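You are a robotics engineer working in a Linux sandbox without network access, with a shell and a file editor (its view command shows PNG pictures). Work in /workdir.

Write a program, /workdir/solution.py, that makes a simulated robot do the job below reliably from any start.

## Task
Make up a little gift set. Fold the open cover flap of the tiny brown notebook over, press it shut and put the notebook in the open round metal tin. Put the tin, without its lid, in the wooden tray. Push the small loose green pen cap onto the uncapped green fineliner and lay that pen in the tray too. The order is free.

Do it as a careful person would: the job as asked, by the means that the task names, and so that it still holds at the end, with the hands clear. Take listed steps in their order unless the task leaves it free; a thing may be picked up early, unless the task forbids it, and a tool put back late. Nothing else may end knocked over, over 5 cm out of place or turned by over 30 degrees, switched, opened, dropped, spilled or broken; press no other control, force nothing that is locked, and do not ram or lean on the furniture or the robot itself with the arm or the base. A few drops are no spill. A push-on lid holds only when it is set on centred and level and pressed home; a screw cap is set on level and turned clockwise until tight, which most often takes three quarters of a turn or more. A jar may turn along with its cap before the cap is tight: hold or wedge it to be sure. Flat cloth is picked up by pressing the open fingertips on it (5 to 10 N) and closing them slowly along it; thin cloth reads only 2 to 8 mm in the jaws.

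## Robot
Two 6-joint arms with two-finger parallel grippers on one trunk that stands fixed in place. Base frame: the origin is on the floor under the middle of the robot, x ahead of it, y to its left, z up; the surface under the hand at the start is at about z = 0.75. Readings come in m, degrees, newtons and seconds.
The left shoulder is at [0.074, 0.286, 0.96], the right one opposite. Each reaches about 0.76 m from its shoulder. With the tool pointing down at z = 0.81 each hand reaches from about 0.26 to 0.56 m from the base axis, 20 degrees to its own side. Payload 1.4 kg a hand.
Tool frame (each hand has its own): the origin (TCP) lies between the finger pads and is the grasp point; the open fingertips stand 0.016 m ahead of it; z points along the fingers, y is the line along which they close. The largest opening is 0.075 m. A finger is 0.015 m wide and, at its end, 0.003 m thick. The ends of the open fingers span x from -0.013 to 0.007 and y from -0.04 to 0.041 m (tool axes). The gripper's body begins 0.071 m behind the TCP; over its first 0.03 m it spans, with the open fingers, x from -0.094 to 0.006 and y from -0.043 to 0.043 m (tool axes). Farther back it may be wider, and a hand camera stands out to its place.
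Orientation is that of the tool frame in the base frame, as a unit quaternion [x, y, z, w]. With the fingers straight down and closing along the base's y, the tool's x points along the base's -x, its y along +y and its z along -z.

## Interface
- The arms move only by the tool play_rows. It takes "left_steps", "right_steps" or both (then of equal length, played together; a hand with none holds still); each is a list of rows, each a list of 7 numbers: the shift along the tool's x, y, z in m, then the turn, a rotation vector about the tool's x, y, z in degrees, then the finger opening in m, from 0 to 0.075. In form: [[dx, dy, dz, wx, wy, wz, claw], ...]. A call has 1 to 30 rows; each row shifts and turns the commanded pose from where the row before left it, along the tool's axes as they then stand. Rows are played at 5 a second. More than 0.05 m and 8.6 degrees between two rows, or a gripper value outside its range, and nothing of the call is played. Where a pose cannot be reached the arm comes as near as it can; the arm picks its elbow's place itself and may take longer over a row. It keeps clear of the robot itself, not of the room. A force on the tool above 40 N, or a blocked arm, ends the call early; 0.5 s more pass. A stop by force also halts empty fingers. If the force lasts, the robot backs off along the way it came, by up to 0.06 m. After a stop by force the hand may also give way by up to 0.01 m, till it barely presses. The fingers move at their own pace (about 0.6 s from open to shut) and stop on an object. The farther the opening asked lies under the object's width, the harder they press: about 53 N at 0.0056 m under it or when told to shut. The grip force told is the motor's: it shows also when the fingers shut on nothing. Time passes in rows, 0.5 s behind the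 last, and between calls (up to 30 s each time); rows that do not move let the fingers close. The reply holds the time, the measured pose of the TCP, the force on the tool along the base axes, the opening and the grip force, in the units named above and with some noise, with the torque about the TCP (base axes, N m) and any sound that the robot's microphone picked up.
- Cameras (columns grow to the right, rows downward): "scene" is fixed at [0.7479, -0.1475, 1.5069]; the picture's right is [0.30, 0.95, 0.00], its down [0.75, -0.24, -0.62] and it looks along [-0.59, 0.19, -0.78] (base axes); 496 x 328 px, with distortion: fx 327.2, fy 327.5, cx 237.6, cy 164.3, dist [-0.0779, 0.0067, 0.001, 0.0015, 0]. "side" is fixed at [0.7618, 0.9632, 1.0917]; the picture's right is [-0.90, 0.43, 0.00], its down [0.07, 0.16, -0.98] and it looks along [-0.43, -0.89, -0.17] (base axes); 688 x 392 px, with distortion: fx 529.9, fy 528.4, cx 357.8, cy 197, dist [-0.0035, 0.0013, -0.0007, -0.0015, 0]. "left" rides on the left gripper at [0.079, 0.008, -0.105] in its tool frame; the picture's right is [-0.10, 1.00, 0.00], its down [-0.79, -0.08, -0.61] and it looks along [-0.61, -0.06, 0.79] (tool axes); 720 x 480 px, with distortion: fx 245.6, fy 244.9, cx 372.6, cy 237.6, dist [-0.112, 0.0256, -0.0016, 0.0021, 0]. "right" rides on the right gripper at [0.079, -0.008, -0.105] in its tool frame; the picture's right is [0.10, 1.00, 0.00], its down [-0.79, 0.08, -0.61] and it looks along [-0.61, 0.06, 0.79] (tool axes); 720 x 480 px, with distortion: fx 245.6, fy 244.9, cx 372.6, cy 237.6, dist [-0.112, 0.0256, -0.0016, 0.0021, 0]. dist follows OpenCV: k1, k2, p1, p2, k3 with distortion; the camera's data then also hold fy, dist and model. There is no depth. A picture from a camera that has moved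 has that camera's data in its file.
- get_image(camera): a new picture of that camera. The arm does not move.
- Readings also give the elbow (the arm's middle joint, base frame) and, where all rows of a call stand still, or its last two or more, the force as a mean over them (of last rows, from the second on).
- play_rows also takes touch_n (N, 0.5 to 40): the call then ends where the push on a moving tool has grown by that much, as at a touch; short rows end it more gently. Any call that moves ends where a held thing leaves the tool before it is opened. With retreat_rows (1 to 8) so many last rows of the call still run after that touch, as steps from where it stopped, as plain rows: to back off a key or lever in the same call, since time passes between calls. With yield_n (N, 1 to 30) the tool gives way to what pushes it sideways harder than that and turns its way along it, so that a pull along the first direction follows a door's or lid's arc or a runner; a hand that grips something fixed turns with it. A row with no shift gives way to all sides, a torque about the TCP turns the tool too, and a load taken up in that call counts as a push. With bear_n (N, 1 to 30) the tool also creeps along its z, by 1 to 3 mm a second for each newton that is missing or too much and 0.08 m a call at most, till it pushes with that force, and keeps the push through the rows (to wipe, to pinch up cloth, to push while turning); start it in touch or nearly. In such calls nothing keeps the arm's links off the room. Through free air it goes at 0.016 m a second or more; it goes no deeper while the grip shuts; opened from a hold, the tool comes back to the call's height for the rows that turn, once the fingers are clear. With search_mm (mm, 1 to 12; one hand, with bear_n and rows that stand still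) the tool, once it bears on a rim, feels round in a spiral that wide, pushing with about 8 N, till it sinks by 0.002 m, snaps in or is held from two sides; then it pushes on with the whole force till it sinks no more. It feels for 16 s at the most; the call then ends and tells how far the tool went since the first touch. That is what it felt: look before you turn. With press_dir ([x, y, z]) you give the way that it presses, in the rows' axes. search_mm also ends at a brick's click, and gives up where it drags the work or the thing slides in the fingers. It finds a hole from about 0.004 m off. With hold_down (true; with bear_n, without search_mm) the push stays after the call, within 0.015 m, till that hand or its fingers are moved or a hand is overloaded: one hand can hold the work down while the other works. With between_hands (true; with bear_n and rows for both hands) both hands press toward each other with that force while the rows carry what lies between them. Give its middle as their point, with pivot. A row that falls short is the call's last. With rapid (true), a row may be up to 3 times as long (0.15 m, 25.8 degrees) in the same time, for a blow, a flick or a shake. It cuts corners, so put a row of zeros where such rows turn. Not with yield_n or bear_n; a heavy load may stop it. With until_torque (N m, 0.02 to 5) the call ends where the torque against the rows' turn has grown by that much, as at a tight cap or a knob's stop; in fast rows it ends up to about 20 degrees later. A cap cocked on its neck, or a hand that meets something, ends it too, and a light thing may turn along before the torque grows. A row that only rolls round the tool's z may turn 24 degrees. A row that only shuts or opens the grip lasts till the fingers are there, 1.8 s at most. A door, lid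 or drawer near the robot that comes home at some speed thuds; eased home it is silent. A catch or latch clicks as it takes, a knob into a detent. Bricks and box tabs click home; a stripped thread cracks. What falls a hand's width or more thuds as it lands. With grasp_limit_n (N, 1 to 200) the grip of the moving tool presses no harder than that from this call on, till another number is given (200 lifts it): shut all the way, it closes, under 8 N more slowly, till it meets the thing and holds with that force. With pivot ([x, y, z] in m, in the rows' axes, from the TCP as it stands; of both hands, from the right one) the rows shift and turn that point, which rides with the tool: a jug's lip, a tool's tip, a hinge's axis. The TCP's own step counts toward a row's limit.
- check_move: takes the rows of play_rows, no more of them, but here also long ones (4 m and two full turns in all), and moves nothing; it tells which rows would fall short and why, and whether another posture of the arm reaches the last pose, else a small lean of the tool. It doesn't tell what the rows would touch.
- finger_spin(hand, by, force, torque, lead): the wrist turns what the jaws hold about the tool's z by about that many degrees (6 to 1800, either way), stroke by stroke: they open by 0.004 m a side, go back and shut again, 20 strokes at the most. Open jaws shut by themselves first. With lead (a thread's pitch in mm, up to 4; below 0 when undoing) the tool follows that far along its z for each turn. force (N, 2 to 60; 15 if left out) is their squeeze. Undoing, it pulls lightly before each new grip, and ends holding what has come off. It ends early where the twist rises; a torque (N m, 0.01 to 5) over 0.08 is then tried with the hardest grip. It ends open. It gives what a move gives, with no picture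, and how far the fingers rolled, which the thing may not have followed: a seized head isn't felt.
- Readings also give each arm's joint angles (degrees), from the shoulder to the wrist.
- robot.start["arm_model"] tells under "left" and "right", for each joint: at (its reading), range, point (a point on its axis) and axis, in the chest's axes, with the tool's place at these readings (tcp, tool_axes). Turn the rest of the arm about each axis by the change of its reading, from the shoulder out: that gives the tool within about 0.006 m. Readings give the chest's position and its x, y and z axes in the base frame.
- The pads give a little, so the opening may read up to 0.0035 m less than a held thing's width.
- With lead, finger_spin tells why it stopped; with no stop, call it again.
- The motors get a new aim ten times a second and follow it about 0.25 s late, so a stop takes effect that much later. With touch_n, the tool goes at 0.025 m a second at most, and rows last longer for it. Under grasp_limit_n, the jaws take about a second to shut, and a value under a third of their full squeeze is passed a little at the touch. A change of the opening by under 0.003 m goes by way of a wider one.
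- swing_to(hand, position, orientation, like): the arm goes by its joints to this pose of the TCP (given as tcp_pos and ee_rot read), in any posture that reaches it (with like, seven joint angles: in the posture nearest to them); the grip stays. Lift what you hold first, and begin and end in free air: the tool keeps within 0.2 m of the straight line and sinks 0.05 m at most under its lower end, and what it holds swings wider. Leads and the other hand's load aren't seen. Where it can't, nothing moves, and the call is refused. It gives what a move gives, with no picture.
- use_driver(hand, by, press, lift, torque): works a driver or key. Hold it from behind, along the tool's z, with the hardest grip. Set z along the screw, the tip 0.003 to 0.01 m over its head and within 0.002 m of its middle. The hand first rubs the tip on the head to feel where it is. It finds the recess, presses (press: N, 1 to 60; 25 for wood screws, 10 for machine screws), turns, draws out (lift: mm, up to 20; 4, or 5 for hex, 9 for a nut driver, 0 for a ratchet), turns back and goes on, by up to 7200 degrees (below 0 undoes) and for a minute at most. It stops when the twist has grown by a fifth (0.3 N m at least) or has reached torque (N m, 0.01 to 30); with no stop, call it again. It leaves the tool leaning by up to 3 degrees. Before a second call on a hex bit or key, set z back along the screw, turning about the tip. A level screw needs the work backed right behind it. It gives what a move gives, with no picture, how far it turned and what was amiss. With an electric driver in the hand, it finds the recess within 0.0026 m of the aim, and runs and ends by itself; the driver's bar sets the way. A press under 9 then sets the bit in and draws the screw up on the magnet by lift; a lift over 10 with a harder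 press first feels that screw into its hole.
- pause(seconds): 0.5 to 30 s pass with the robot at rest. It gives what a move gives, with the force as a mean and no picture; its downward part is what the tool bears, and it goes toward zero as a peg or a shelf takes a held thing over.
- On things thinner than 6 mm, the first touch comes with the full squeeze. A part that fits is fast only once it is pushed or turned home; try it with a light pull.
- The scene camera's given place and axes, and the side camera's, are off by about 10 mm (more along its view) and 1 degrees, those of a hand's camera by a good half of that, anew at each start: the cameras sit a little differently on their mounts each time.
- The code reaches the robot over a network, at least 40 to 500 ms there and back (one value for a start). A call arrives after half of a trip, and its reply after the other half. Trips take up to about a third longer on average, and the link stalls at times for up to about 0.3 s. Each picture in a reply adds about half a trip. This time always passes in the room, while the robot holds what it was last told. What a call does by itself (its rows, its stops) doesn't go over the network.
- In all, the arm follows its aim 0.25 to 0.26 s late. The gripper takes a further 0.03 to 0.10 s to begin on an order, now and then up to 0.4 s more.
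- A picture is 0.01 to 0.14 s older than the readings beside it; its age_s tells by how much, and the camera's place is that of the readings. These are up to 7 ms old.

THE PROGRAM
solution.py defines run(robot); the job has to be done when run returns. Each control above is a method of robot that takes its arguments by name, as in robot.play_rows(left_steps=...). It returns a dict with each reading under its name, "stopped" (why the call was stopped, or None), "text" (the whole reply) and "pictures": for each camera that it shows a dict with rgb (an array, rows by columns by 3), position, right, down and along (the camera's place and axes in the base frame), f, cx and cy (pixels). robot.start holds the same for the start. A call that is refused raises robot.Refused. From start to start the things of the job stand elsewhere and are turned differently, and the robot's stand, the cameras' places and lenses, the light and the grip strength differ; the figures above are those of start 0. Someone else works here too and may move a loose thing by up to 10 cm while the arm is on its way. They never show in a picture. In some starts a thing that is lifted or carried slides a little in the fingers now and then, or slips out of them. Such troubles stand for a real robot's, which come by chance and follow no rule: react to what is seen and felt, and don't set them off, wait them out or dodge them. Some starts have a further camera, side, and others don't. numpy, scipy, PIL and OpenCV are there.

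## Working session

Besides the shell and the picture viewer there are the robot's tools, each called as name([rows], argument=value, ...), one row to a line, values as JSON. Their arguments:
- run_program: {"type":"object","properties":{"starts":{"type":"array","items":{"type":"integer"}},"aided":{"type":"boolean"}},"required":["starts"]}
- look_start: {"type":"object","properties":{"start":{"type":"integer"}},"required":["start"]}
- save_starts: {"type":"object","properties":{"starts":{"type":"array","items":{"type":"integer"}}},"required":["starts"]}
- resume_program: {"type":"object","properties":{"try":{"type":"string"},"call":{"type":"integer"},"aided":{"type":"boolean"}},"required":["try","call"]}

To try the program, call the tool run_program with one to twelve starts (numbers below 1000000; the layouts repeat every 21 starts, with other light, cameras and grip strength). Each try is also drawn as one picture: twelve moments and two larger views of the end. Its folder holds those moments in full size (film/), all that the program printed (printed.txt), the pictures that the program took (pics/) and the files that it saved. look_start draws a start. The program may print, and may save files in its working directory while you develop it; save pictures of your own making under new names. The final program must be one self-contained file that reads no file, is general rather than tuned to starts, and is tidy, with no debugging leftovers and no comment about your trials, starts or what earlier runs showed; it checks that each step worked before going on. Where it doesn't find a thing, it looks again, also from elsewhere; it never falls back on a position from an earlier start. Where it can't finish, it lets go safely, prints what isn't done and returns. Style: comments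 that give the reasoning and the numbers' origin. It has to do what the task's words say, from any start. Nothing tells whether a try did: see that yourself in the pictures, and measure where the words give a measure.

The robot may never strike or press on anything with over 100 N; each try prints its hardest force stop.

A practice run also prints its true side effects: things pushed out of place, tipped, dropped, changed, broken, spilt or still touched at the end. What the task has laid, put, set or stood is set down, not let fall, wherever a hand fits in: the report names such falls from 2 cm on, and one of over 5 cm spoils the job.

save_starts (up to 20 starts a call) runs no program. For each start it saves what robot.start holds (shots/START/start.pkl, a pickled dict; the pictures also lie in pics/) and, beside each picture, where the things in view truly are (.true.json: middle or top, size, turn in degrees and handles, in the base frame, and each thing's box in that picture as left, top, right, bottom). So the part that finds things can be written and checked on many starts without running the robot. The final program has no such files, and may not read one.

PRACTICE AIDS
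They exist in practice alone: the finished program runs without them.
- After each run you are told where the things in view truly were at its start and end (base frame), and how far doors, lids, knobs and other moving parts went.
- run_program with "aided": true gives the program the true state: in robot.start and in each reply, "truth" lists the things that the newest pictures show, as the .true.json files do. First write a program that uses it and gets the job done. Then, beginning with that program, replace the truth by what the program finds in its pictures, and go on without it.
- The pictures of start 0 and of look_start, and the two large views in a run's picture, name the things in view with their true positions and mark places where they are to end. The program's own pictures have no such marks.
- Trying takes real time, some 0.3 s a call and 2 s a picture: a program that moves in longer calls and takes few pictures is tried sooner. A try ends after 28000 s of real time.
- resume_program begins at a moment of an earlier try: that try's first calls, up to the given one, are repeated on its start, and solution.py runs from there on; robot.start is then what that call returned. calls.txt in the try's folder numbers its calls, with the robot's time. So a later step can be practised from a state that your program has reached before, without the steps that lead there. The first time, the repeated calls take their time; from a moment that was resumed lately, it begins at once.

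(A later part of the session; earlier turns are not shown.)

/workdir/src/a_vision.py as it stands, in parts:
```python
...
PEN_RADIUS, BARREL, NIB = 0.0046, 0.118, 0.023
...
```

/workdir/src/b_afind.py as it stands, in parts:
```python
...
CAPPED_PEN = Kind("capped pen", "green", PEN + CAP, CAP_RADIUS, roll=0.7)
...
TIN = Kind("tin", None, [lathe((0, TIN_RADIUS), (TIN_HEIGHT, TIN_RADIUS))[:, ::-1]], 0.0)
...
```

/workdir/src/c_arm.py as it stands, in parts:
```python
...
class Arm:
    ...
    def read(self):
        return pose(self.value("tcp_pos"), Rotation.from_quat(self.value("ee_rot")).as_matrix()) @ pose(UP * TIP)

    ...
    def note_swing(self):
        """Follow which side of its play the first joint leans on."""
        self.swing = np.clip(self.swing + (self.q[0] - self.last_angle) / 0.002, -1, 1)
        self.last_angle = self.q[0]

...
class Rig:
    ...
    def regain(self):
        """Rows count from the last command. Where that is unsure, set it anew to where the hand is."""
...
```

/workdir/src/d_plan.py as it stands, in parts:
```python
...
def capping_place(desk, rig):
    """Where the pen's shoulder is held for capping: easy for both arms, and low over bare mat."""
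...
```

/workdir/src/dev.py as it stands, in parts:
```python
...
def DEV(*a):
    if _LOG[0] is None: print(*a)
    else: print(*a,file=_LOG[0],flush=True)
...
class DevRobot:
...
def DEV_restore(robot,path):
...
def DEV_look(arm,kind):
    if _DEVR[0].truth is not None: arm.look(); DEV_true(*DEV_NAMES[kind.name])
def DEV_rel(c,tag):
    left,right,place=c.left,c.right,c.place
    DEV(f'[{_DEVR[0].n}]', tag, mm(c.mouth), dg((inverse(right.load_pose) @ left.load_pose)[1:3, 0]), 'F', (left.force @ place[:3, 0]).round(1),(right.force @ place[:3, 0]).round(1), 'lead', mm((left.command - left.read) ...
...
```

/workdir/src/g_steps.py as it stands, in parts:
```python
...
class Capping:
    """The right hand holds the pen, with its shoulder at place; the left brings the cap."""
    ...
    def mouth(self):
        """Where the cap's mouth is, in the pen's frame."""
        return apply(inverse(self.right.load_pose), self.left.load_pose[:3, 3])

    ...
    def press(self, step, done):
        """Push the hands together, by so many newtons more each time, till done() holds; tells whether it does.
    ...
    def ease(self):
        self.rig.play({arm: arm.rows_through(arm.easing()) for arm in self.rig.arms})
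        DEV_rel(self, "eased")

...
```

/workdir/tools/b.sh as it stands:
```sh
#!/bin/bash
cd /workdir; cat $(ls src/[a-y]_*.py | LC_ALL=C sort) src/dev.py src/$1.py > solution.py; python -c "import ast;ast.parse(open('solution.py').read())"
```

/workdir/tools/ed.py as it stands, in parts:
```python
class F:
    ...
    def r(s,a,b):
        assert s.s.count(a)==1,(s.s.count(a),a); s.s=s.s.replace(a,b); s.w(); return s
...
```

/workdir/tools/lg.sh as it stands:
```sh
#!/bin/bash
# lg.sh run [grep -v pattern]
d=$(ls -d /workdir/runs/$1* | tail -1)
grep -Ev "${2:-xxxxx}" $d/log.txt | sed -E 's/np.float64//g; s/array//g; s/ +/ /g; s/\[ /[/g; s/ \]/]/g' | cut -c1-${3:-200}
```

```bash
cd /workdir && cat src/a_vision.py src/b_afind.py
```

```text
# ---------------------------------------------------------------- the things
# Sizes are in m, measured on close pictures. Each shape is a list of convex lumps of points.

def box(x, y, z, corner=0.0):
    """Corner points of a block with these ranges; its upright edges may be chamfered."""
    flat = [(x[i] + (corner - 2 * corner * i) * k, y[j] + (corner - 2 * corner * j) * (1 - k))
            for i in (0, 1) for j in (0, 1) for k in ((0, 1) if corner else (0,))]
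    return np.array([(*point, height) for point in flat for height in z])


def lathe(*profile):
    """Points of a round body along x, from (x, radius) pairs."""
    angles = np.linspace(0, 2 * np.pi, 20, endpoint=False)
    return np.array([(x, r * np.cos(a), r * np.sin(a)) for x, r in profile for a in angles])


# Pen and cap share a frame: its origin is the pen's shoulder, where the cap's mouth comes to sit,
# and x runs toward the nib and the cap's closed end. The cap's clip lies toward z.
PEN_RADIUS, BARREL, NIB = 0.0046, 0.118, 0.023
CAP_RADIUS, CAP_LENGTH, CLIP_OVERHANG = 0.0050, 0.0260, 0.0105
PEN = [lathe((-BARREL, 0.0037), (-BARREL + 0.003, PEN_RADIUS), (0, PEN_RADIUS)),
       lathe((-0.002, 0.0037), (0.0125, 0.0034), (0.0164, 0.0020))]       # the green parts only
CAP = [lathe((0, CAP_RADIUS), (CAP_LENGTH, CAP_RADIUS)),
       box((-CLIP_OVERHANG, CAP_LENGTH), (-0.0017, 0.0017), (0.0052, 0.0064))]

# The notebook's frame lies on the desk under its middle; x runs along the spine, y away from it.
BOOK_HALF, BOOK_TOP = np.array([0.0243, 0.018]), 0.0068
HINGE = np.array([0, -0.016, 0.004])
CHARM = np.array([0.031, -0.022, 0.003])        # a little metal charm dangles from one end of the spine


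def book_shape(angle):
    """The notebook with its cover open by this angle."""
    length, width = np.outer(BOOK_HALF, (-1, 1))
    cover = box(length, width, (BOOK_TOP - 0.001, BOOK_TOP), 0.0015)
    return [box(length, width, (0, 0.001), 0.0015), box((-0.0218, 0.0218), (-0.015, 0.015), (0, 0.0055), 0.001),
            (cover - HINGE) @ turn([angle, 0, 0]).T + HINGE]


TIN_RADIUS, TIN_HEIGHT, TIN_WALL, TIN_FLOOR = 0.039, 0.027, 0.004, 0.004
TRAY_HALF = np.array([0.100, 0.055])
TRAY_HEIGHT, TRAY_WALL, TRAY_FLOOR = 0.018, 0.006, 0.004
TRAY = [np.vstack([box(*np.outer(TRAY_HALF - inset, (-1, 1)), (0.003 - inset, TRAY_HEIGHT - 0.003 + inset), 0.001)
                   for inset in (0.0003, 0.0027)])]       # its edges are rounded


# ---------------------------------------------------------------- outlines

class Colours:
    """Sorts pixels by colour. Their values are scaled so that the blue mat reads MAT, which takes
    out the light's and the camera's cast and leaves white paper neutral."""

    MAT = np.array([0.68, 1.0, 1.18], np.float32)

    def __init__(self, values, ceiling=np.inf):
        red, green, blue = np.moveaxis(values + 0.03, -1, 0)    # the offset calms the grain in the dark
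        # The pen reads 0.71, 1, 0.79. Its gloss is paler, and under the lamp green is the first to burn out.
        burnt = np.moveaxis(values > ceiling, -1, 0)
        full = green * (1 + 0.08 * (green > 1.35) + 0.1 * (burnt[1] & ~burnt[0] & ~burnt[2]))
        self.green = (full > 1.08 * np.maximum(red, blue) + 0.025) & (full ** 2 > 1.4 * red * blue)
        self.mat = (blue > 1.22 * red) & (blue > 0.98 * green) & ~self.green
        self.wood = (red > 1.1 * green) & (blue < 0.78 * green)             # the tray: 1.36, 1, 0.55
        self.brown = (red > 1.35 * green + 0.02) & (blue < 0.9 * green)     # the cover: 1.9, 1, 0.5
        self.white = (red > 1.2) & (red > 0.85 * green) & (blue > 0.8 * green)
        self.glare = (red > 1.2) & (blue > 1.2) & ~(self.mat | self.green)
        self.dark = (np.maximum(red, blue) < 0.62) & ~(self.mat | self.green | self.wood | self.brown)
        self.notebook = self.brown | self.white
        self.sheen = (red > 1.1 * green) & ~self.notebook

    def hiding(self, colour):
        """What may hide part of a thing of this colour: what lies in it, the black grippers, the lamp's shine on it."""
        if colour == "wood":
            return ~(self.mat | self.wood)
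        return self.dark | (self.glare if colour == "green" else self.sheen)


def mat_gain(rgb):
    """The factors that make the mat, which fills most of every picture, read as Colours expects it."""
    some = rgb[::4, ::4].reshape(-1, 3).astype(np.float32)
    blueness = (some[:, 2] + 10) / (some[:, 0] + 10)
    return Colours.MAT / np.maximum(np.median(some[blueness >= min(1.25, np.percentile(blueness, 95))], axis=0), 1)


def blobs(view, colour, smallest=25):
    """The pixels (column, row) of each connected patch of a colour."""
    mask = (getattr(view.colours, colour) & ~view.covered).astype(np.uint8)
    mask = cv2.morphologyEx(mask, cv2.MORPH_OPEN, np.ones((3, 3)))
    mask = cv2.morphologyEx(mask, cv2.MORPH_CLOSE, np.ones((5, 5) if colour == "notebook" else (3, 3)))
    labels, stats = cv2.connectedComponentsWithStats(mask)[1:3]
    return [np.argwhere(labels[top:top + height, left:left + width] == label)[:, ::-1] + [left, top]
            for label, (left, top, width, height, area) in enumerate(stats) if label and area >= smallest]


class Outline:
    """The edge of a patch as rays from the camera."""

    def __init__(self, view, patch, colour):
        self.view, self.patch = view, patch
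        self.hidden = view.covered | view.colours.hiding(colour)
        corner = patch.min(axis=0) - 8
        mask = np.zeros((np.ptp(patch, axis=0) + 17)[::-1], np.uint8)
        mask[patch[:, 1] - corner[1], patch[:, 0] - corner[0]] = 1
        edge = np.vstack(cv2.findContours(mask, cv2.RETR_EXTERNAL, cv2.CHAIN_APPROX_NONE)[0])[:, 0]
        edge = edge[::1 + len(edge) // 240]
        slope = np.gradient(cv2.GaussianBlur(mask.astype(np.float32), (0, 0), 1.5))
        outward = -unit(np.stack([slope[k][edge[:, 1], edge[:, 0]] for k in (1, 0)], axis=1))
        # The true edge lies where the colour is half-way between those inside and outside.
        steps = np.linspace(-2, 3, 11)
        profile = sample(view.values, (edge + corner)[:, None] + steps[:, None] * outward[:, None])
        change = profile[:, :1] - profile[:, -1:]
        share = np.sum((profile - profile[:, -1:]) * change, axis=2) / (np.sum(change ** 2, axis=2) + 1e-6)
        self.pixels = edge + corner + outward * (steps[0] - 0.25 + 0.5 * np.clip(share, 0, 1).sum(axis=1))[:, None]
        # Where the picture's border or something in front ends the patch, the thing may go on behind it.
        self.free = sample((~self.hidden).astype(np.float32), self.pixels + 3.5 * outward) > 0.5
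        self.origin, self.rays = view.camera[:3, 3], view.rays(self.pixels)

    def misses(self, lumps):
        """How many pixels each ray passes outside the lumps' silhouette (below zero: inside)."""
        outside = np.full(len(self.rays), np.inf)
        for lump in lumps:
            corners = contour(lump - self.origin)
            normals = unit(np.cross(np.roll(corners, -1, axis=0), corners))
            outside = np.minimum(outside, (self.rays @ normals.T).max(axis=1))
        return self.view.matrix[0, 0] * np.where(self.free, outside, np.maximum(outside, 0))

    def agreement(self, lumps):
        """The overlap of patch and silhouette (0 to 1), and the share of the silhouette that is in sight."""
        drawn, area = silhouette(self.view, lumps)
        shown = drawn & ~self.hidden
        common = shown[self.patch[:, 1], self.patch[:, 0]].sum()
        return common / (shown.sum() + len(self.patch) - common), shown.sum() / max(1, area)


def contour(points):
    """The corners of a convex lump's outline as it is seen from the origin, in order."""
    middle = unit(unit(points).mean(axis=0))
    across = unit(np.cross(middle, points[0]))
    flat = points @ np.transpose([across, np.cross(middle, across)]) / np.maximum(points @ middle, 1e-3)[:, None]
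    return points[cv2.convexHull(flat.astype(np.float32), returnPoints=False)[:, 0]]


def silhouette(view, lumps):
    """The pixels that the lumps cover, and their number with those beyond the picture's border."""
    drawn = np.zeros(np.add(view.rgb.shape[:2], 400), np.uint8)
    for lump in lumps:
        corners = contour(apply(inverse(view.camera), lump))
        if corners[:, 2].max() < 0:
            continue
        edges = np.linspace(corners, np.roll(corners, -1, axis=0), 8, endpoint=False, axis=1)     # the lens bends them
        cv2.fillPoly(drawn, [(16 * (view.pixels_of_local(np.vstack(edges)) + 200)).astype(np.int32)], 1, shift=4)
    return drawn[200:-200, 200:-200] > 0, drawn.sum()


def fit(shape, guess, outline, spread, angle, angle_spread):
    """Move a shape from a guess till its silhouette meets the outline. spread tells how far off
    the guess may be: three shifts along the frame's axes, three turns about the thing's own.
    A shape that is a function has an angle, too. Returns the pose, the angle and the misfit."""
    scale = np.r_[spread, angle_spread]
    loose = scale > 0

    def state(x):
        change = np.zeros(7)
        change[loose] = x * scale[loose]
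        return pose(guess[:3, 3] + change[:3], guess[:3, :3] @ turn(change[3:6])), angle + change[6]

    def residuals(x):
        pixels = outline.misses(placed(shape, *state(x)))
        # Misses of more than a pixel count ever less: a shadow or a neighbour may have bitten in.
        return np.r_[np.sign(pixels) * np.sqrt(np.log1p(pixels ** 2) + 0.1 * np.abs(pixels) ** 1.5), x]

    best = least_squares(residuals, np.zeros(loose.sum()), max_nfev=25, ftol=1e-3, diff_step=1e-4)
    return (*state(best.x), best.cost)


def placed(shape, T, angle=0.0):
    return [apply(T, lump) for lump in (shape(angle) if callable(shape) else shape)]


# ---------------------------------------------------------------- finding things

class Kind:
    """What a thing looks like: its colour, its shape, and how high its frame lies over the desk.
    For a shape that can open, also how far it is expected to be open, and by how much that may vary.
    For one with a clip, how far that may lie rolled to a side."""

    def __init__(self, name, colour, shape, rest, angle=0.0, leeway=0.0, roll=0.0):
        self.name, self.colour, self.shape, self.rest = name, colour, shape, rest
        self.angle, self.leeway, self.roll = angle, leeway, roll
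        points = np.vstack(placed(shape, np.eye(4), angle))
        self.middle, self.size = (points.min(axis=0) + points.max(axis=0)) / 2, np.ptp(points, axis=0)

    def beside(self, points):
        """How far points in its own frame lie outside its footprint (below zero: inside)."""
        if self is TIN:
            return np.linalg.norm(points[..., :2], axis=-1) - TIN_RADIUS
        beyond = np.abs(points[..., :2] - self.middle[:2]) - self.size[:2] / 2
        return np.linalg.norm(np.maximum(beyond, 0), axis=-1) + np.minimum(beyond.max(axis=-1), 0)

    @property
    def footprint(self):
        """Points round its edge, in its own frame."""
        ring = np.array([level(angle) for angle in np.radians(np.arange(0, 360, 15))])
        if self is not TIN:
            ring /= np.abs(ring).max(axis=1, keepdims=True)
        return (self.middle + ring * self.size / 2) * [1, 1, 0]


BARE_PEN = Kind("pen", "green", PEN, PEN_RADIUS)
LOOSE_CAP = Kind("cap", "green", CAP, CAP_RADIUS, roll=0.7)
CAPPED_PEN = Kind("capped pen", "green", PEN + CAP, CAP_RADIUS, roll=0.7)
OPEN_BOOK = Kind("open notebook", "notebook", book_shape, 0.0, np.radians(130), 0.3)
SHUT_BOOK = Kind("shut notebook", "brown", book_shape, 0.0, 0.0, 0.05)
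WOODEN_TRAY = Kind("tray", "wood", TRAY, 0.0)
TIN = Kind("tin", None, [lathe((0, TIN_RADIUS), (TIN_HEIGHT, TIN_RADIUS))[:, ::-1]], 0.0)


class Sighting:
    """A thing as one picture shows it. The score (0 to 1) tells how well its shape fits."""

    def __init__(self, kind, view, T, score, in_sight, angle=0.0, outline=None):
        self.kind, self.view, self.pose, self.angle, self.outline = kind, view, T, angle, outline
        self.score, self.in_sight = score, in_sight

    @property
    def middle(self):
        return apply(self.pose, self.kind.middle)

    @property
    def distance(self):
        return np.linalg.norm(self.middle - self.view.camera[:3, 3])


def within_reach(point):
    return 0.1 < point[0] < 0.8 and abs(point[1]) < 0.55


def best_fit(view, kind, patch, guesses, spread):
    """The best fit to a patch from any of these guesses. A clip may lie on top or to either side."""
    outline = Outline(view, patch, kind.colour)
    rolls = [pose(R=turn([angle, 0, 0])) for angle in ((-1.3, 0, 1.3) if kind.roll else (0,))]
    T, angle, _ = min((fit(kind.shape, guess @ roll, outline, spread, kind.angle, kind.leeway)
                       for guess in guesses for roll in rolls), key=lambda one: one[2])
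    return Sighting(kind, view, T, *outline.agreement(placed(kind.shape, T, angle)), angle, outline)


def sightings(view, kind, support=TABLE, doubt=0.002):
    """Whatever in the picture has this kind's colour and shape and lies at this height, best
    first. doubt (m) is how far the camera's height may be off."""
    if kind is TIN:
        return tin_sightings(view, support, doubt)
    found, height = [], support + kind.rest
    for patch in blobs(view, kind.colour):
        flat = view.on_plane(patch[::1 + len(patch) // 300], height + kind.middle[2])
        centre, sides, slant = cv2.minAreaRect(flat[:, :2].astype(np.float32))
        if not (within_reach(centre) and 0.55 < max(sides) / kind.size[:2].max() < 1.7):
            continue
        yaw = np.radians(slant + 90 * (sides[1] > sides[0]))
        yaws = [yaw, yaw + np.pi] if kind.colour == "green" else [yaw]
        if kind is OPEN_BOOK:       # the white page lies across the spine from the brown cover
            white = view.colours.white[patch[:, 1], patch[:, 0]][::1 + len(patch) // 300]
            if not 0.05 < white.mean() < 0.9:
                continue
            yaws = [heading(flat[white].mean(axis=0) - flat[~white].mean(axis=0)) - np.pi / 2]
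        guesses = [pose([*centre, height], turn(UP * yaw)) @ pose(-kind.middle * [1, 1, 0]) for yaw in yaws]
        seen = best_fit(view, kind, patch, guesses, [0.02, 0.02, doubt / 3, kind.roll, 0, 0.3])
        if seen.score > 0.75 and seen.in_sight > 0.6 and abs(seen.pose[2, 3] - height) < 0.004 + 2 * doubt:
            found.append(seen)
    return sorted(found, key=lambda seen: -seen.score)


def track(view, kind, guess, spread):
    """A thing that is about where it is expected, though fingers may cut it in two; else None."""
    expected = silhouette(view, placed(kind.shape, guess, kind.angle))[0]
    expected = cv2.dilate(expected.astype(np.uint8), np.ones((21, 21)))
    patches = [patch for patch in blobs(view, kind.colour, 12) if expected[patch[:, 1], patch[:, 0]].mean() > 0.3]
    if not patches:
        return None
    patches = [patch for patch in patches if len(patch) > 0.08 * max(map(len, patches))]
    seen = best_fit(view, kind, np.vstack(patches), [guess], spread)
    DEV_fit(view, kind, seen.pose, seen.angle, seen.outline, seen.score, seen.in_sight)
    return seen if seen.score > 0.6 else None


def page_beside(seen):
    """Whether white paper lies beside what looks like the shut notebook: then it is the open cover."""
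    strips = np.array([[(x, side * y, BOOK_TOP) for x in (-0.012, 0, 0.012) for y in (0.026, 0.031, 0.036)] for side in (-1, 1)])
    values = sample(seen.view.values, seen.view.pixels(apply(seen.pose, strips)))
    return Colours(values).white.mean(axis=1).max() > 0.5


class Rim:
    """Finds the tin. It mirrors what is round it and has no steady colour, but its rolled rim is a
    bright line, and a border in tint: less blue than the mat and less red than the tray."""

    SPOKES = np.array([level(angle) for angle in np.radians(np.arange(0, 360, 5))])

    def __init__(self, view):
        self.view = view
        values = cv2.GaussianBlur(view.values, (0, 0), 0.7) + 0.05
        self.layers = np.dstack([np.log(values[..., 0] + values[..., 1]), np.log(values[..., 2] / values[..., 0]),
                                 ~view.covered]).astype(np.float32)

    def suspects(self, support):
        """Poses at which the picture, laid flat at the rim's height, has a circle of its size."""
        cell = 0.002
        x, y = np.meshgrid(np.arange(0.06, 0.8, cell), np.arange(-0.55, 0.55, cell))
        grid = np.stack([x, y, np.full_like(x, support)], axis=-1)
        flat = cv2.GaussianBlur(sample(self.layers, self.view.pixels(grid + UP * TIN_HEIGHT)), (0, 0), 0.7)
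        down, right = np.gradient(flat[..., :2], axis=(0, 1))
        edges = np.mean((right + 1j * down) ** 2 / (right ** 2 + down ** 2 + 0.04 ** 2), axis=2)    # either sign counts
        offsets = cell * (np.arange(-24, 25) + 1j * np.arange(-24, 25)[:, None])
        ring = np.exp(-0.5 * ((np.abs(offsets) - TIN_RADIUS) / cell) ** 2)
        votes = fftconvolve(edges * flat[..., 2], ring / ring.sum() * np.exp(-2j * np.angle(offsets)), "same").real
        for _ in range(3):
            peak = np.unravel_index(votes.argmax(), votes.shape)
            if votes[peak] > 0.15:
                yield pose(grid[peak])
            votes[np.linalg.norm(grid - grid[peak], axis=2) < 0.012] = 0

    def scores(self, poses):
        """How much of a rim shows at each pose (0 to 1), and what share of it is in sight."""
        pixel = np.linalg.norm(poses[0, :3, 3] - self.view.camera[:3, 3]) / self.view.matrix[0, 0]
        radii = TIN_RADIUS - 0.0005 + (0.001 + 2 * pixel) * np.array([-1, 0, 1])      # the rim is 2 mm wide
        points = np.vstack(radii[:, None, None] * self.SPOKES) + UP * TIN_HEIGHT
        found = sample(self.layers, self.view.pixels(carried(poses, points))).reshape(len(poses), 3, -1, 3)
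        light, tint, shown = found.transpose(3, 1, 0, 2)
        line = np.tanh(np.maximum(0, light[1] - 0.7 * light[::2].max(axis=0) - 0.3 * light[::2].min(axis=0)) / 0.3)
        border = np.tanh(np.abs(tint[2] - tint[1]) / 0.25)
        shown = shown.min(axis=0) > 0.99
        return np.sum(shown * (line + border) / 2, axis=1) / np.maximum(shown.sum(axis=1), 30), shown.mean(axis=1)

    def settle(self, guess, moves):
        """The best pose near a guess, searched on ever finer grids. Each move is a shift and a turn
        in the tin's own axes, as far as it may go either way; the score pays a little for each."""
        steps = np.stack(np.meshgrid(*[np.linspace(-1, 1, 9)] * len(moves)), axis=-1).reshape(-1, len(moves))
        best = np.zeros(len(moves))
        for scale in (1, 0.3, 0.1):
            shares = best + scale * steps
            changes = shares @ moves
            poses = np.tile(np.eye(4), (len(shares), 1, 1))
            poses[:, :3, 3], poses[:, :3, :3] = changes[:, :3] + UP * TIN_HEIGHT, turn(changes[:, 3:])
            poses = guess @ poses @ pose(-UP * TIN_HEIGHT)
            scores, in_sight = self.scores(poses)
            pick = np.argmax(scores - 0.03 * np.sum(shares ** 2, axis=1))
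            best = shares[pick]
        return Sighting(TIN, self.view, poses[pick], scores[pick], in_sight[pick])


def tin_sightings(view, support, doubt, *expected):
    rim, found = Rim(view), []
    for guess in expected or rim.suspects(support):
        ray = apply(guess, UP * TIN_HEIGHT) - view.camera[:3, 3]
        seen = rim.settle(guess, np.c_[[[0.005, 0, 0], [0, 0.005, 0], doubt * ray / ray[2]], np.zeros((3, 3))])
        floor = Colours(sample(view.values, view.pixels(apply(seen.pose, 0.7 * TIN_RADIUS * Rim.SPOKES + UP * TIN_HEIGHT))))
        if seen.score > 0.5 and (floor.mat | floor.green).mean() < 0.2:
            found.append(seen)
    return sorted(found, key=lambda seen: -seen.score)
```

```bash
cd /workdir && cat tools/ed.py; python - <<'E'
exec(open('tools/ed.py').read())
f=F('d_plan.py')
f.r('''as near as a picture tells: to 3 mm, in the dark tin to 7."""''','''as near as pictures tell: the tin to 4 mm, smaller things to 7."""''')
f.r("(0.007 if container is TIN else 0.003)","(0.004 if kind is TIN else 0.007)")
E
grep -n "0.004 if kind is TIN" src/d_plan.py; tools/lg.sh 029_start17 'xxxx' 150 | grep -E "measured|slide|push|eased|TROUB|heard" | sed -n '1,48p'
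```

```text
class F:
    def __init__(s,n): s.p='/workdir/src/'+n.removesuffix('.py')+'.py'; s.s=open(s.p).read()
    def r(s,a,b):
        assert s.s.count(a)==1,(s.s.count(a),a); s.s=s.s.replace(a,b); s.w(); return s
    def between(s,a,b,new):
        i=s.s.index(a); j=s.s.index(b,i) if b else len(s.s); s.s=s.s[:i]+new+s.s[j:]; s.w(); return s
    def w(s): open(s.p,'w').write(s.s)
83:        return container.beside(points).max() < (0.004 if kind is TIN else 0.007) - WALLS[container]
 call 56 play_rows t 129.4 {'heard': 'thud'}
[190] measured [44.5 -0.9 2.5] [3.7 -6.1] F -1.2 4.4 lead [3. -0. -6.] [2. -2. -3.]
[193] measured [34. -0.6 -1.2] [0.2 -0.6] F -0.3 3.2 lead [1. 4. 8.] [2. -2. -3.]
[194] slide [30.5 -0.8 -0.8] [0.1 0.] F 1.4 3.8 lead [0. 5. 8.] [2. -2. -3.]
[195] slide [27.3 -0.4 0.8] [0.2 0.2] F 0.3 2.5 lead [-0. 3. 2.] [2. -2. -3.]
[196] slide [24.4 -0.4 1.2] [0. 0.] F 1.0 3.5 lead [-0. -0. -3.] [2. -2. -3.]
[197] slide [22.5 -0.6 1.1] [0.1 0.1] F 0.4 3.6 lead [-1. -0. -4.] [2. -2. -2.]
[198] slide [20.3 -0.7 0.1] [0.1 0.1] F 0.8 3.3 lead [-1. 0. -4.] [2. -2. -2.]
[199] slide [17.6 -0.5 -0.9] [0. -0.2] F 0.0 2.9 lead [-1. 1. -4.] [2. -2. -2.]
[200] slide [16.5 0.5 -1.] [-0.1 -0.3] F 1.8 4.1 lead [-2. 0. -3.] [2. -2. -2.]
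[201] slide [15.1 0.8 0.4] [-0.2 0.2] F -0.4 3.3 lead [-3. 1. 3.] [3. -2. -2.]
[202] slide [13.7 0.4 0.9] [-0.5 0.3] F -0.3 2.5 lead [-4. 0. 3.] [3. -2. -2.]
[203] slide [13.2 0.6 0.7] [-0.4 0.5] F 1.0 3.7 lead [-6. -1. 3.] [4. -2. -2.]
[204] slide [9.8 -0.2 0.5] [0. 0.1] F 0.3 3.2 lead [-5. -1. 2.] [4. -2. -2.]
[205] slide [9.4 -0.7 0.7] [-0. 0.2] F 1.1 3.0 lead [-6. -1. 1.] [4. -2. -2.]
[206] slide [8.5 -0.7 0.1] [-0.4 -0.3] F 2.5 2.8 lead [-8. -0. 1.] [4. -2. -2.]
[207] slide [7.6 -0.5 -0.] [-0.5 0.] F 2.7 2.7 lead [-9. 0. 1.] [4. -2. -2.]
[208] slide [7.1 -0.6 0.2] [-0.3 0.4] F 2.6 3.0 lead [-10. 1. 1.] [5. -2. -2.]
[209] slide [6.3 -0.7 0.2] [-0.3 0.3] F 2.7 1.9 lead [-12. 1. 0.] [5. -2. -2.]
[210] slide [5.6 -0.2 0.2] [-0.4 0.4] F 3.4 3.7 lead [-12. 1. 0.] [6. -2. -1.]
[211] slide [5.3 -0.4 -0.] [-0.3 0.4] F 2.7 2.8 lead [-14. 1. 1.] [7. -2. -1.]
[212] slide [4.4 -0.2 0.] [-0.3 0.5] F 3.5 1.8 lead [-14. 1. 1.] [8. -2. -1.]
[213] slide [4. -0.4 0.3] [-0.3 -0.] F 2.1 3.5 lead [-15. 1. 0.] [9. -3. -1.]
[214] push [1.2 -0.8 -0.8] [0.2 -0.5] F 4.1 -5.0 lead [-24. 1. 2.] [19. -3. -1.]
[215] push [-2. -1.7 -1.1] [1.1 -0.4] F 4.7 -6.3 lead [-32. 2. 4.] [28. -4. 0.]
[216] push [-3.5 -1.1 -1.1] [0.6 -0.2] F 8.0 -2.4 lead [-43. 2. 7.] [36. -4. 2.]
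[217] push [-5. -1.8 -1.1] [0.4 -0.2] F 6.8 -6.3 lead [-53. 1. 9.] [45. -6. 4.]
[218] push [-6.4 -2.3 -1.7] [0.4 -0.4] F 9.9 -4.2 lead [-63. -0. 12.] [54. -8. 6.]
[219] push [-8.3 -2.4 -1.4] [-0. -0.1] F 10.6 -13.2 lead [-73. -1. 15.] [62. -10. 9.]
[220] push [-9.6 -2.6 -1.8] [0.1 -0.2] F 12.5 -6.6 lead [-82. -3. 18.] [72. -13. 12.]
[221] push [-11. -2.7 -2.4] [0.1 -0.1] F 15.0 -14.0 lead [-91. -4. 21.] [81. -14. 15.]
[222] push [-12.6 -3. -2.] [-0.3 -0.] F 14.9 -13.4 lead [-101. -6. 25.] [90. -16. 19.]
[223] push [-14.6 -3. -2.] [-0.1 -0.4] F 17.1 -16.0 lead [-111. -7. 28.] [96. -18. 24.]
[224] push [-17. -3. -1.7] [-0.3 -0.8] F 19.8 -17.0 lead [-122. -8. 32.] [102. -19. 29.]
[225] push [-18. -2.9 -2.1] [-0.5 -0.1] F 19.6 -18.0 lead [-132. -10. 35.] [110. -20. 34.]
[226] eased [-2.4 -1.9 -1.6] [-1.6 2.1] F 1.6 -0.7 lead [-11. 2. 1.] [8. 2. 0.]
[227] eased [0.2 -0.8 -1.4] [-1.6 3.1] F 1.1 -4.0 lead [-2. 1. 1.] [1. 1. 1.]
[228] push [2.8 -0.9 -0.9] [-1.8 3.4] F -0.2 -2.8 lead [3. 1. 0.] [-6. 2. 2.]
[229] push [6.1 -0.4 -0.5] [-2. 3.5] F -0.8 4.8 lead [10. 0. -1.] [-10. 3. 1.]
[230] push [7.5 -0.1 -0.] [-2. 3.8] F -2.8 -3.0 lead [18. -2. -2.] [-14. 2. 1.]
[231] push [10.6 -0.7 0.5] [-2.6 3.6] F -2.4 13.7 lead [25. -5. -4.] [-19. 1. 1.]
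[232] push [65.7 -7.1 -0.6] [-9.7 10.] F -0.5 -1.4 lead [3. -2. 2.] [0. -2. 1.]
[233] eased [64.7 -8.7 3.6] [-9.8 10.4] F 0.9 -9.6 lead [0. 0. 0.] [-0. 1. 4.]
TROUBLE the cap did not snap home
[312] measured [42.2 2.4 -0.2] [4.4 -4.3] F 0.6 3.3 lead [3. 2. 0.] [-0. -2. -2.]
[315] measured [34.9 -0.3 -0.8] [-1.2 2.6] F 0.8 3.5 lead [-0. -0. 4.] [-0. -2. -2.]
[316] slide [28.7 -1.2 0.2] [-0.1 0.8] F -0.5 3.2 lead [2. -1. 2.] [-0. -2. -2.]
[317] slide [27.2 -0.9 -0.4] [-0.2 -0.1] F -0.6 3.0 lead [-2. -1. -2.] [-0. -2. -2.]
```

```bash
cd /workdir && cat > tools/caps.py <<'E'
import re,glob,sys
num=lambda s:[float(x) for x in re.findall(r'-?\d+\.?\d*',s)]
for d in sorted(sum((glob.glob(f'/workdir/runs/{r}_*') for r in sys.argv[1:]),[])):
    try: L=open(d+'/log.txt').read().splitlines()
    except: continue
    cur=None;meas=[]
    for l in L:
        if '] measured' in l: meas.append(num(l)[1:6])
        if 'CHECKPOINT lined' in l: cur=dict(meas=meas,slide=[],push=[],snap=None,eased=[]); meas=[]
        if cur is None: continue
        if '] slide' in l: cur['slide'].append(num(l))
        if 'snap' in l and 'heard' in l: cur['snap']=len(cur['push'])+1
        if '] push' in l: cur['push'].append(num(l))
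        if '] eased' in l: cur['eased'].append(num(l))
        if len(cur['eased'])==2 or 'TROUBLE' in l:
            s=cur['slide'][-1]; e=(cur['eased'] or [[0]*9])[-1]
            first=next((x[1] for x in cur['slide'] if x[8]<=-6),None)
            print(d[14:],'meas',[m[3:] for m in cur['meas']],'drag@',first,'end',s[1:6],s[8],'snap',cur['snap'],'eased',e[1:6]); cur=None
E
python tools/caps.py 026 027 028 029 | sed 's/, / /g'
```

```text
026_start2 meas [[-0.9 0.5] [0.6 0.8]] drag@ None end [1.9 -0.3 0.4 -0.2 0.1] -2.0 snap 7 eased [-1.3 0.0 0.4 -0.1 0.8]
026_start5 meas [[-2.0 1.1] [-0.1 0.7]] drag@ 12.4 end [2.7 0.4 -0.1 -0.0 0.2] -4.0 snap 6 eased [-0.1 -1.0 -1.4 -0.9 0.8]
027_start0 meas [[0.2 -3.7] [0.4 2.0]] drag@ None end [3.6 0.2 -0.5 -0.1 0.0] -2.0 snap 6 eased [0.4 -0.6 -0.8 -0.5 0.3]
027_start4 meas [[-0.3 2.1] [-0.2 0.3]] drag@ None end [3.3 -0.1 0.3 0.1 -0.0] -2.0 snap 6 eased [-1.1 -1.7 -1.0 0.2 0.5]
027_start8 meas [[-0.1 0.3] [0.3 -1.3]] drag@ 3.4 end [3.4 -0.1 0.5 0.1 0.1] -7.0 snap 6 eased [0.0 -1.2 -0.5 -0.1 0.0]
027_start9 meas [[-2.3 -0.6] [0.4 -0.8]] drag@ None end [2.4 0.3 -0.2 -0.0 0.0] -3.0 snap 6 eased [0.4 -0.2 -0.2 -0.4 0.1]
028_start0 meas [[0.5 1.8]] drag@ 8.1 end [2.2 -1.2 -0.4 -0.1 0.3] -5.0 snap 6 eased [-1.4 -1.0 -0.4 -0.7 1.3]
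028_start1 meas [[-2.3 -1.0] [0.5 -1.4]] drag@ None end [3.3 -0.3 0.4 -0.1 0.1] -5.0 snap 6 eased [-0.4 -0.4 -0.2 -0.7 0.6]
028_start10 meas [[0.6 0.9] [-0.8 -1.6]] drag@ 5.7 end [2.9 0.4 0.2 0.2 -0.0] -5.0 snap 6 eased [-1.3 0.0 -0.2 -0.1 -0.4]
028_start3 meas [[-1.2 -0.4] [-0.0 -1.5]] drag@ 12.8 end [3.8 0.1 -0.1 0.1 -0.2] -6.0 snap 6 eased [-0.3 -0.2 -0.6 -0.1 0.2]
028_start6 meas [[1.2 -3.3] [-0.2 -0.8]] drag@ 3.3 end [3.3 -0.1 -0.2 -0.2 -0.0] -6.0 snap 5 eased [-0.3 -0.8 -0.2 -0.5 -0.1]
028_start7 meas [[1.4 -5.8] [1.1 -1.6]] drag@ 11.9 end [1.1 0.3 0.2 0.2 0.1] -6.0 snap 6 eased [-0.9 -0.9 -0.1 -0.2 0.2]
029_start11 meas [[1.0 -1.2] [0.5 -1.3] [1.0 -1.3] [0.8 -3.7]] drag@ 9.2 end [3.6 0.1 -0.2 -0.1 0.2] -9.0 snap None eased [48.1 -6.1 -1.4 -7.5 7.1]
029_start11 meas [[-1.4 1.1] [-0.1 1.2]] drag@ None end [3.7 0.5 -0.8 0.1 -0.0] -3.0 snap 7 eased [-1.3 -0.3 -0.9 -1.1 0.7]
029_start12 meas [[3.8 -1.4] [-0.3 -0.1]] drag@ None end [2.6 0.1 0.3 0.1 0.2] -2.0 snap 7 eased [-0.2 -0.4 -0.5 -0.9 0.4]
029_start13 meas [[-2.1 -0.6] [-0.1 0.6]] drag@ 11.7 end [2.9 -0.3 0.2 0.9 -0.2] -3.0 snap 6 eased [-1.8 -0.4 -0.6 -0.2 0.2]
029_start14 meas [[-1.5 3.8] [-0.2 0.4]] drag@ None end [3.4 0.5 0.1 -0.2 0.4] -4.0 snap 6 eased [-0.0 -0.5 -0.9 -0.4 0.8]
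029_start15 meas [[-1.5 0.5] [0.8 0.8]] drag@ None end [2.3 -0.1 -0.5 0.1 0.4] 0.0 snap 6 eased [-2.0 -1.3 -1.2 0.4 1.7]
029_start16 meas [[-0.9 -0.9] [0.5 -0.8]] drag@ None end [2.2 -0.2 0.1 0.4 -0.0] -2.0 snap 6 eased [-0.8 -0.3 -0.2 -0.0 0.4]
029_start17 meas [[3.7 -6.1] [0.2 -0.6]] drag@ 13.2 end [4.0 -0.4 0.3 -0.3 -0.0] -15.0 snap None eased [0.2 -0.8 -1.4 -1.6 3.1]
029_start17 meas [[4.4 -4.3] [-1.2 2.6]] drag@ 12.6 end [1.4 0.8 -1.1 0.2 -0.3] -8.0 snap 6 eased [0.0 0.4 -0.8 -0.6 1.4]
029_start18 meas [[-2.3 0.6] [0.6 -0.3]] drag@ 6.4 end [3.2 0.3 0.3 -0.2 -0.0] -8.0 snap 5 eased [-1.5 -0.9 0.2 -0.3 0.5]
029_start19 meas [[0.9 0.1] [0.7 -3.6]] drag@ None end [3.6 0.3 -0.4 0.0 0.2] -5.0 snap 6 eased [-1.7 -1.0 -0.5 -0.2 0.5]
029_start20 meas [[-0.8 -0.6] [-0.7 0.1] [0.5 0.0]] drag@ None end [3.0 -0.4 0.4 -0.2 0.1] -5.0 snap 6 eased [-0.8 -1.2 -0.3 -0.6 0.6]
```

```bash
cd /workdir; cat src/e13.py; ls runs/029_start17/*.pkl | grep ck_; ls runs/029_start11/ | grep ck_; grep "station" runs/029_start1[17]/log.txt; sed -n '190,196p' runs/029_start17/calls.txt | cut -c1-150; tools/lg.sh 029_start11 'xxxx' 150 | grep -E "measured|slide|push|eased|TROUB|heard" | sed -n '1,50p' | cut -c1-120
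```

```text
def run(robot):
    robot=DevRobot(robot); rig,desk=DEV_restore(robot,'/workdir/runs/021_start5/ck_lined.pkl')
    c=Capping(rig,pose([0.365,-0.12,0.79],turn(UP*np.radians(-145)))); D=[]
    try:
        for a in rig.arms: DEV(mm(difference(a.chain.tools(a.chain.posture(a.command)),a.command)))
        c.slide_on(); DEV_look(c.right,CAPPED_PEN); c.ease(); c.push_home(); c.ease(); DEV_look(c.right,CAPPED_PEN)
    except Exception: DEV(traceback.format_exc())
runs/029_start17/ck_calib.pkl
runs/029_start17/ck_cap.pkl
runs/029_start17/ck_fold.pkl
runs/029_start17/ck_lined.pkl
runs/029_start17/ck_notebook.pkl
runs/029_start17/ck_pen.pkl
runs/029_start17/ck_tin.pkl
runs/029_start17/ck_trouble235.pkl
ck_calib.pkl
ck_cap.pkl
ck_fold.pkl
ck_lined.pkl
ck_notebook.pkl
ck_pen.pkl
ck_tin.pkl
ck_trouble277.pkl
ck_trouble545.pkl
runs/029_start11/log.txt:station cost 3.38 [ 425. -180.  798.] -155.0
runs/029_start11/log.txt:station cost 3.38 [ 425. -180.  798.] -155.0
runs/029_start17/log.txt:station cost 2.54 [ 395. -140.  798.] -155.0
runs/029_start17/log.txt:station cost 2.54 [ 395. -140.  798.] -155.0
190 301.1 s get_image
191 302.8 s play_rows
192 303.0 s get_image
193 303.3 s get_image
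194 304.6 s play_rows
195 305.5 s play_rows
196 306.5 s play_rows
 call 55 play_rows t 130.2 {'heard': 'thud'}
[218] measured [40.7 -8. 5.8] [1. -1.2] F 0.5 0.6 lead [2. -0. -5.] [-1. 0. 3.]
[223] measured [36.7 1.4 -0.7] [0.5 -1.3] F 1.6 -0.0 lead [-1. -2. -7.] [-1. 0. 3.]
[229] measured [35.9 0.3 -1.8] [1. -1.3] F -1.2 0.0 lead [-0. 3. 8.] [-1. -0. 3.]
[239] measured [35.3 -0.1 0.5] [0.8 -3.7] F -1.7 1.8 lead [2. 1. 9.] [-1. -0. 2.]
[240] slide [37.5 -0.1 0.8] [-0.2 -0.9] F 1.9 -2.8 lead [-3. -1. -4.] [-1. -0. 2.]
[241] slide [34.4 -0.5 0.7] [-0.2 -0.5] F 2.2 0.1 lead [-2. -0. -5.] [-1. -0. 2.]
[242] slide [31.2 0.4 0.2] [-0.1 0.1] F 0.1 -0.6 lead [-2. -1. -5.] [-1. -0. 2.]
[243] slide [28.9 0. 0.3] [0.1 -0.] F 1.3 -0.7 lead [-2. -1. -5.] [-1. -0. 2.]
[244] slide [26.3 0.2 -0.2] [0.1 0.1] F 1.9 -1.3 lead [-1. -1. -5.] [-1. -0. 2.]
[245] slide [24.1 -0.1 -0.3] [0.1 0.1] F 1.9 -0.1 lead [-2. -1. -5.] [-1. -0. 2.]
[246] slide [21.1 0.7 0.4] [-0. 0.] F 1.8 -1.5 lead [-1. -1. -5.] [-1. -0. 2.]
[247] slide [19.7 0.9 1.4] [-0.1 0.2] F -0.5 -0.8 lead [-2. -1. 3.] [-0. -0. 2.]
[248] slide [17.1 0.6 -1.2] [-0.2 -0.2] F -2.2 0.3 lead [-2. -0. 5.] [-0. -0. 2.]
[249] slide [16.6 0.2 -0.8] [-0.3 -0.1] F 1.5 -0.2 lead [-4. 1. 4.] [-0. -0. 3.]
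[250] slide [13.6 -0.4 0.7] [-0. -0.1] F 1.0 -1.0 lead [-3. 1. 3.] [-0. -0. 2.]
[251] slide [10.5 -0.4 0.3] [0.1 0.1] F 0.2 -1.6 lead [-2. 1. 2.] [-0. -0. 2.]
[252] slide [9.9 -0.5 0.1] [-0.1 0.2] F 2.7 -0.9 lead [-4. 2. 2.] [-0. 0. 2.]
[253] slide [9.2 -0.6 0.6] [-0.4 0.2] F -0.1 -0.6 lead [-6. 3. 1.] [-0. 0. 2.]
[254] slide [7.9 0. -0.2] [-0.5 0.3] F 2.0 -0.3 lead [-7. 3. 1.] [-0. 1. 2.]
[255] slide [6.9 -0.5 -0.2] [-0.2 0.1] F 1.2 -1.7 lead [-9. 3. 1.] [-0. 0. 2.]
[256] slide [4.9 -0.2 -0.5] [-0.2 -0.1] F 3.4 -1.3 lead [-9. 4. 1.] [-0. 0. 2.]
[257] slide [3.6 0.1 -0.2] [-0.1 0.2] F 2.4 -1.5 lead [-9. 4. 2.] [1. 0. 2.]
[258] push [-0.6 -0.1 -1.4] [0.4 -0.] F 2.7 -6.5 lead [-18. 4. 4.] [10. -1. 2.]
[259] push [-2. -0.2 -0.9] [0.5 -0.2] F 4.1 -0.1 lead [-29. 2. 6.] [20. -2. 1.]
[260] push [-3.1 -0.3 -0.9] [0.2 -0.2] F 6.3 -5.5 lead [-40. 2. 9.] [29. -3. 2.]
[261] push [-4.8 -0.6 -1.3] [0.2 0.1] F 10.0 -8.0 lead [-51. 0. 10.] [39. -5. 1.]
[262] push [-6. -0.4 -0.4] [0.4 0.2] F 7.7 -2.0 lead [-62. -2. 11.] [48. -6. 2.]
[263] push [-7.1 -0.8 -1.1] [-0. 0.1] F 9.8 -11.9 lead [-73. -4. 13.] [58. -7. 3.]
[264] push [-9.5 -1.2 -1.1] [0.2 -0.1] F 11.1 -8.8 lead [-84. -6. 16.] [65. -10. 6.]
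[265] push [-10.1 -1.7 -1.] [0.1 0.1] F 10.5 -10.9 lead [-95. -8. 19.] [74. -11. 9.]
[266] push [-11.8 -1.6 -1.3] [0.2 -0.1] F 14.6 -7.5 lead [-106. -10. 23.] [82. -13. 13.]
 call 267 play_rows t 383.3 {'stopped': 'stopped in row 3 (left hand): the arm was blocked; the commanded pose is now th
[270] eased [-0.2 -1.6 -1.3] [-2. 2.5] F 0.2 0.0 lead [-1. -0. 0.] [0. 0. -0.]
[271] push [3.7 -1.4 -0.5] [-2.2 2.6] F -1.3 -7.2 lead [5. -1. -1.] [-5. -0. 1.]
[272] push [5.4 -1.3 0.3] [-2.5 2.6] F -0.7 12.0 lead [12. -2. -2.] [-10. 1. 2.]
[273] push [6.8 -0.9 0.4] [-2.8 2.9] F -4.2 4.7 lead [20. -3. -2.] [-16. 1. 4.]
[274] push [50.3 -6.5 1.4] [-7.9 7.4] F -1.6 6.0 lead [2. -2. 1.] [-4. 0. 6.]
[275] eased [48.1 -6.1 -1.4] [-7.5 7.1] F -0.9 8.7 lead [1. 1. 3.] [-2. 0. 1.]
TROUBLE the move ended early (stopped in row 3 (left hand): the arm was blocked; the commanded pose is now the measured 
[382] measured [39.7 -1.3 1.5] [-1.4 1.1] F 0.2 3.3 lead [2. 0. -5.] [0. -2. -3.]
[386] measured [36.2 0.4 0.3] [-0.1 1.2] F -1.7 2.9 lead [2. -1. -7.] [0. -2. -3.]
[387] slide [34.2 0.2 -1.5] [0. 0.3] F 1.2 2.8 lead [0. -2. -5.] [0. -2. -3.]
[388] slide [33.2 0.3 -0.4] [-0.1 -0.] F 0.7 5.2 lead [-3. -1. -2.] [0. -1. -3.]
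[389] slide [31.1 0.2 -2.3] [0.1 -0.1] F 0.8 3.3 lead [-3. 0. 1.] [0. -2. -3.]
[390] slide [30.4 0. -1.9] [-0. 0.] F 0.4 2.6 lead [-2. 2. 4.] [0. -1. -3.]
[391] slide [30.4 -0.3 -2.1] [0. -0.] F 1.1 2.7 lead [-2. 3. 6.] [0. -1. -3.]
[392] slide [30.3 -0.1 -1.7] [-0. 0.] F 0.5 2.7 lead [-2. 5. 8.] [0. -1. -3.]
[393] slide [29.9 0.9 3.] [0. 0.] F 0.6 3.1 lead [-1. 2. 6.] [0. -1. -3.]
[394] slide [30.6 -0.4 -3.1] [0. -0.] F 0.3 2.6 lead [-2. 1. 5.] [0. -1. -3.]
```

```bash
cd /workdir && for r in 029_start12 029_start16 029_start19 028_start7; do tools/lg.sh $r 'xxxx' 150 | grep -E "push|eased|snap" | awk '{printf "%s ", ($2=="push"||$2=="eased")? $3 : "SNAP"}'; echo; done;  tools/lg.sh 029_start17 'xxxx' 150 | grep -E "push|eased|snap" | awk '{printf "%s ", ($2=="push"||$2=="eased")? $3 : "SNAP"}'; echo; grep -h heard runs/029*/log.txt | sed -E 's/.*heard.: (.[^}]*)\}.*/\1/' | sort | uniq -c; grep -h -A1 "eased" runs/029_start1[269]/log.txt | grep TRUE
```

```text
[0.7 [-0.7 [-1.4 [-2.9 [-4.1 [-5.3 SNAP [-7.5 [-2.5 [-0.2 
[1.1 [-0.2 [-1.2 [-2.4 [-3.6 SNAP [-5.7 [-1.7 [-0.8 
[-0.1 [-1.7 [-3.3 [-4.2 [-6. SNAP [-8.1 [-2.9 [-1.7 
[-0.1 [-1.1 [-2.5 [-3.5 [-4.5 SNAP [-6.3 [-2.1 [-0.9 
[1.2 [-2. [-3.5 [-5. [-6.4 [-8.3 [-9.6 [-11. [-12.6 [-14.6 [-17. [-18. [-2.4 [0.2 [2.8 [6.1 [7.5 [10.6 [65.7 [64.7 SNAP [-0.7 [-1.6 [-3.1 [-4.2 [-5.5 SNAP [-7.8 [-2.1 [0. 
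      9 'snap'
      1 'snap', 'stops so far': 1
     12 'thud'
      1 'thud', 'stopped in row 19 (right hand)': 'the held thing left the tool; the commanded pose is now the measured one'
   TRUE pen [ 431 -149  796] y-58.0 t92 f0.787 cap [ 382 -177  795] y-59.0 t92 f0.788
   TRUE pen [ 421 -131  795] y-59.0 t90 f0.788 cap [ 373 -159  796] y-59.0 t89 f0.789
   TRUE pen [ 440 -184  795] y-65.0 t91 f0.787 cap [ 389 -207  795] y-64.0 t89 f0.789
```

```bash
cd /workdir && cat > src/e14.py <<'E'
def run(robot):
    robot=DevRobot(robot); rig,desk=DEV_restore(robot,'/workdir/runs/029_start17/ck_trouble235.pkl')
    try:
        c=Capping(rig,capping_place(desk,rig)); rig.reading=robot.start
        for a in rig.arms: a.astray=True; a.note_swing()
        rig.regain(); DEV_rel(c,'start'); DEV_look(c.right,CAPPED_PEN); DEV_look(c.left,CAPPED_PEN)
        DEV([t for t in robot.truth if 'pen' in t['name'] and t['centre'][2]>0.78])
        for k in range(2):
            rig.sounds=''; n=[0]
            def done():
                n[0]+=1; return 'snap' in rig.sounds or n[0]>7
            c.press(1.5,done); c.ease(); DEV_look(c.right,CAPPED_PEN)
            if 'snap' in rig.sounds: break
        c.press(-1.0, lambda: c.mouth[0] > NIB); DEV_look(c.right,CAPPED_PEN)
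    except Exception: DEV(traceback.format_exc())
E
tools/b.sh e14
```

```text
(no output)
```

resume_program(try="029_start17", call=226, aided=true)

```text
start 17: the program ran to its end; ended at 384 s after 33 calls; force stops 0; side effects: fineliner green is still touched; fineliner green/cap is still touched; picture: runs/030_start17/film.png
truly, at the start (base frame, m): tiny notebook cover middle [0.37, -0.163, 0.764], turned to 131.4 degrees (shut 0.0, open 180.0); tiny notebook middle [0.37, -0.134, 0.753], turned -90.0 degrees; round tin middle [0.339, -0.042, 0.764], turned -46.0 degrees; wooden display tray middle [0.51, 0.129, 0.759], turned 87.0 degrees; fineliner pen middle [0.269, 0.08, 0.755], turned -90.0 degrees; pen cap middle [0.341, 0.141, 0.756], turned -45.0 degrees; eighth tiny notebook leaf middle [0.37, -0.134, 0.756], turned to 0.0 degrees (shut 0.0, open 180.0); tiny notebook charm middle [0.401, -0.156, 0.755], turned to 0.0 degrees (shut -70.0, open 70.0); art brush middle [0.63, 0.15, 0.755], turned -90.0 degrees; pen cap middle [0.575, -0.256, 0.756], turned -123.0 degrees; pen cap middle [0.578, -0.275, 0.756], turned -134.0 degrees; fineliner pen middle [0.584, -0.297, 0.755], turned 45.0 degrees; paint dish middle [0.677, 0.062, 0.757], turned -90.0 degrees; paint dish middle [0.665, 0.0, 0.757], turned -90.0 degrees; pen cap middle [0.583, -0.316, 0.756], turned -150.0 degrees; paint dish middle [0.689, 0.124, 0.757], turned -90.0 degrees
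truly, at the end (base frame, m): tiny notebook cover middle [0.524, 0.068, 0.768], turned to -0.0 degrees (shut 0.0, open 180.0); tiny notebook middle [0.523, 0.069, 0.764], turned 108.0 degrees; round tin middle [0.519, 0.072, 0.768], turned 160.0 degrees; wooden display tray middle [0.511, 0.128, 0.759], turned 88.0 degrees; fineliner pen middle [0.474, -0.116, 0.796], turned -60.0 degrees; pen cap middle [0.366, -0.15, 0.784], turned -69.0 degrees; pen cap middle [0.575, -0.256, 0.756], turned -123.0 degrees; pen cap middle [0.578, -0.275, 0.756], turned -134.0 degrees; eighth tiny notebook leaf middle [0.524, 0.069, 0.767], turned to -0.0 degrees (shut 0.0, open 180.0); fineliner pen middle [0.584, -0.297, 0.755], turned 45.0 degrees; tiny notebook charm middle [0.489, 0.08, 0.764], turned to -45.4 degrees (shut -70.0, open 70.0); pen cap middle [0.583, -0.316, 0.756], turned -150.0 degrees; fineliner pen middle [0.622, -0.287, 0.755], turned -123.0 degrees; paint dish middle [0.665, 0.0, 0.757], turned -90.0 degrees; fineliner pen middle [0.618, -0.315, 0.755], turned -134.0 degrees; pen cap middle [0.626, -0.337, 0.756], turned 45.0 degrees
truly, parts that move: tiny notebook cover turns from 0 (shut) to 180 (open) degrees: 131.4 at the start, -0 to 131.4 on the way, -0 at the end; eighth tiny notebook leaf turns from 0 (shut) to 180 (open) degrees: 0 at the start, 0 to 0 on the way, -0 at the end; tiny notebook charm turns from -70 (shut) to 70 (open) degrees: 0 at the start, -70 to 1.1 on the way, -45.4 at the end; thirteenth tiny sketchbook leaf turns from 0 (shut) to 180 (open) degrees: 111 at the start, 111 to 111 on the way, 111 at the end; tiny sketchbook cover turns from 0 (shut) to 180 (open) degrees: 126.2 at the start, 126.2 to 126.2 on the way, 126.2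 at the end; twelfth tiny sketchbook leaf turns from 0 (shut) to 180 (open) degrees: 6.8 at the start, 6.8 to 6.8 on the way, 6.8 at the end; eleventh tiny sketchbook leaf turns from 0 (shut) to 180 (open) degrees: 4.7 at the start, 4.7 to 4.7 on the way, 4.7 at the end
```

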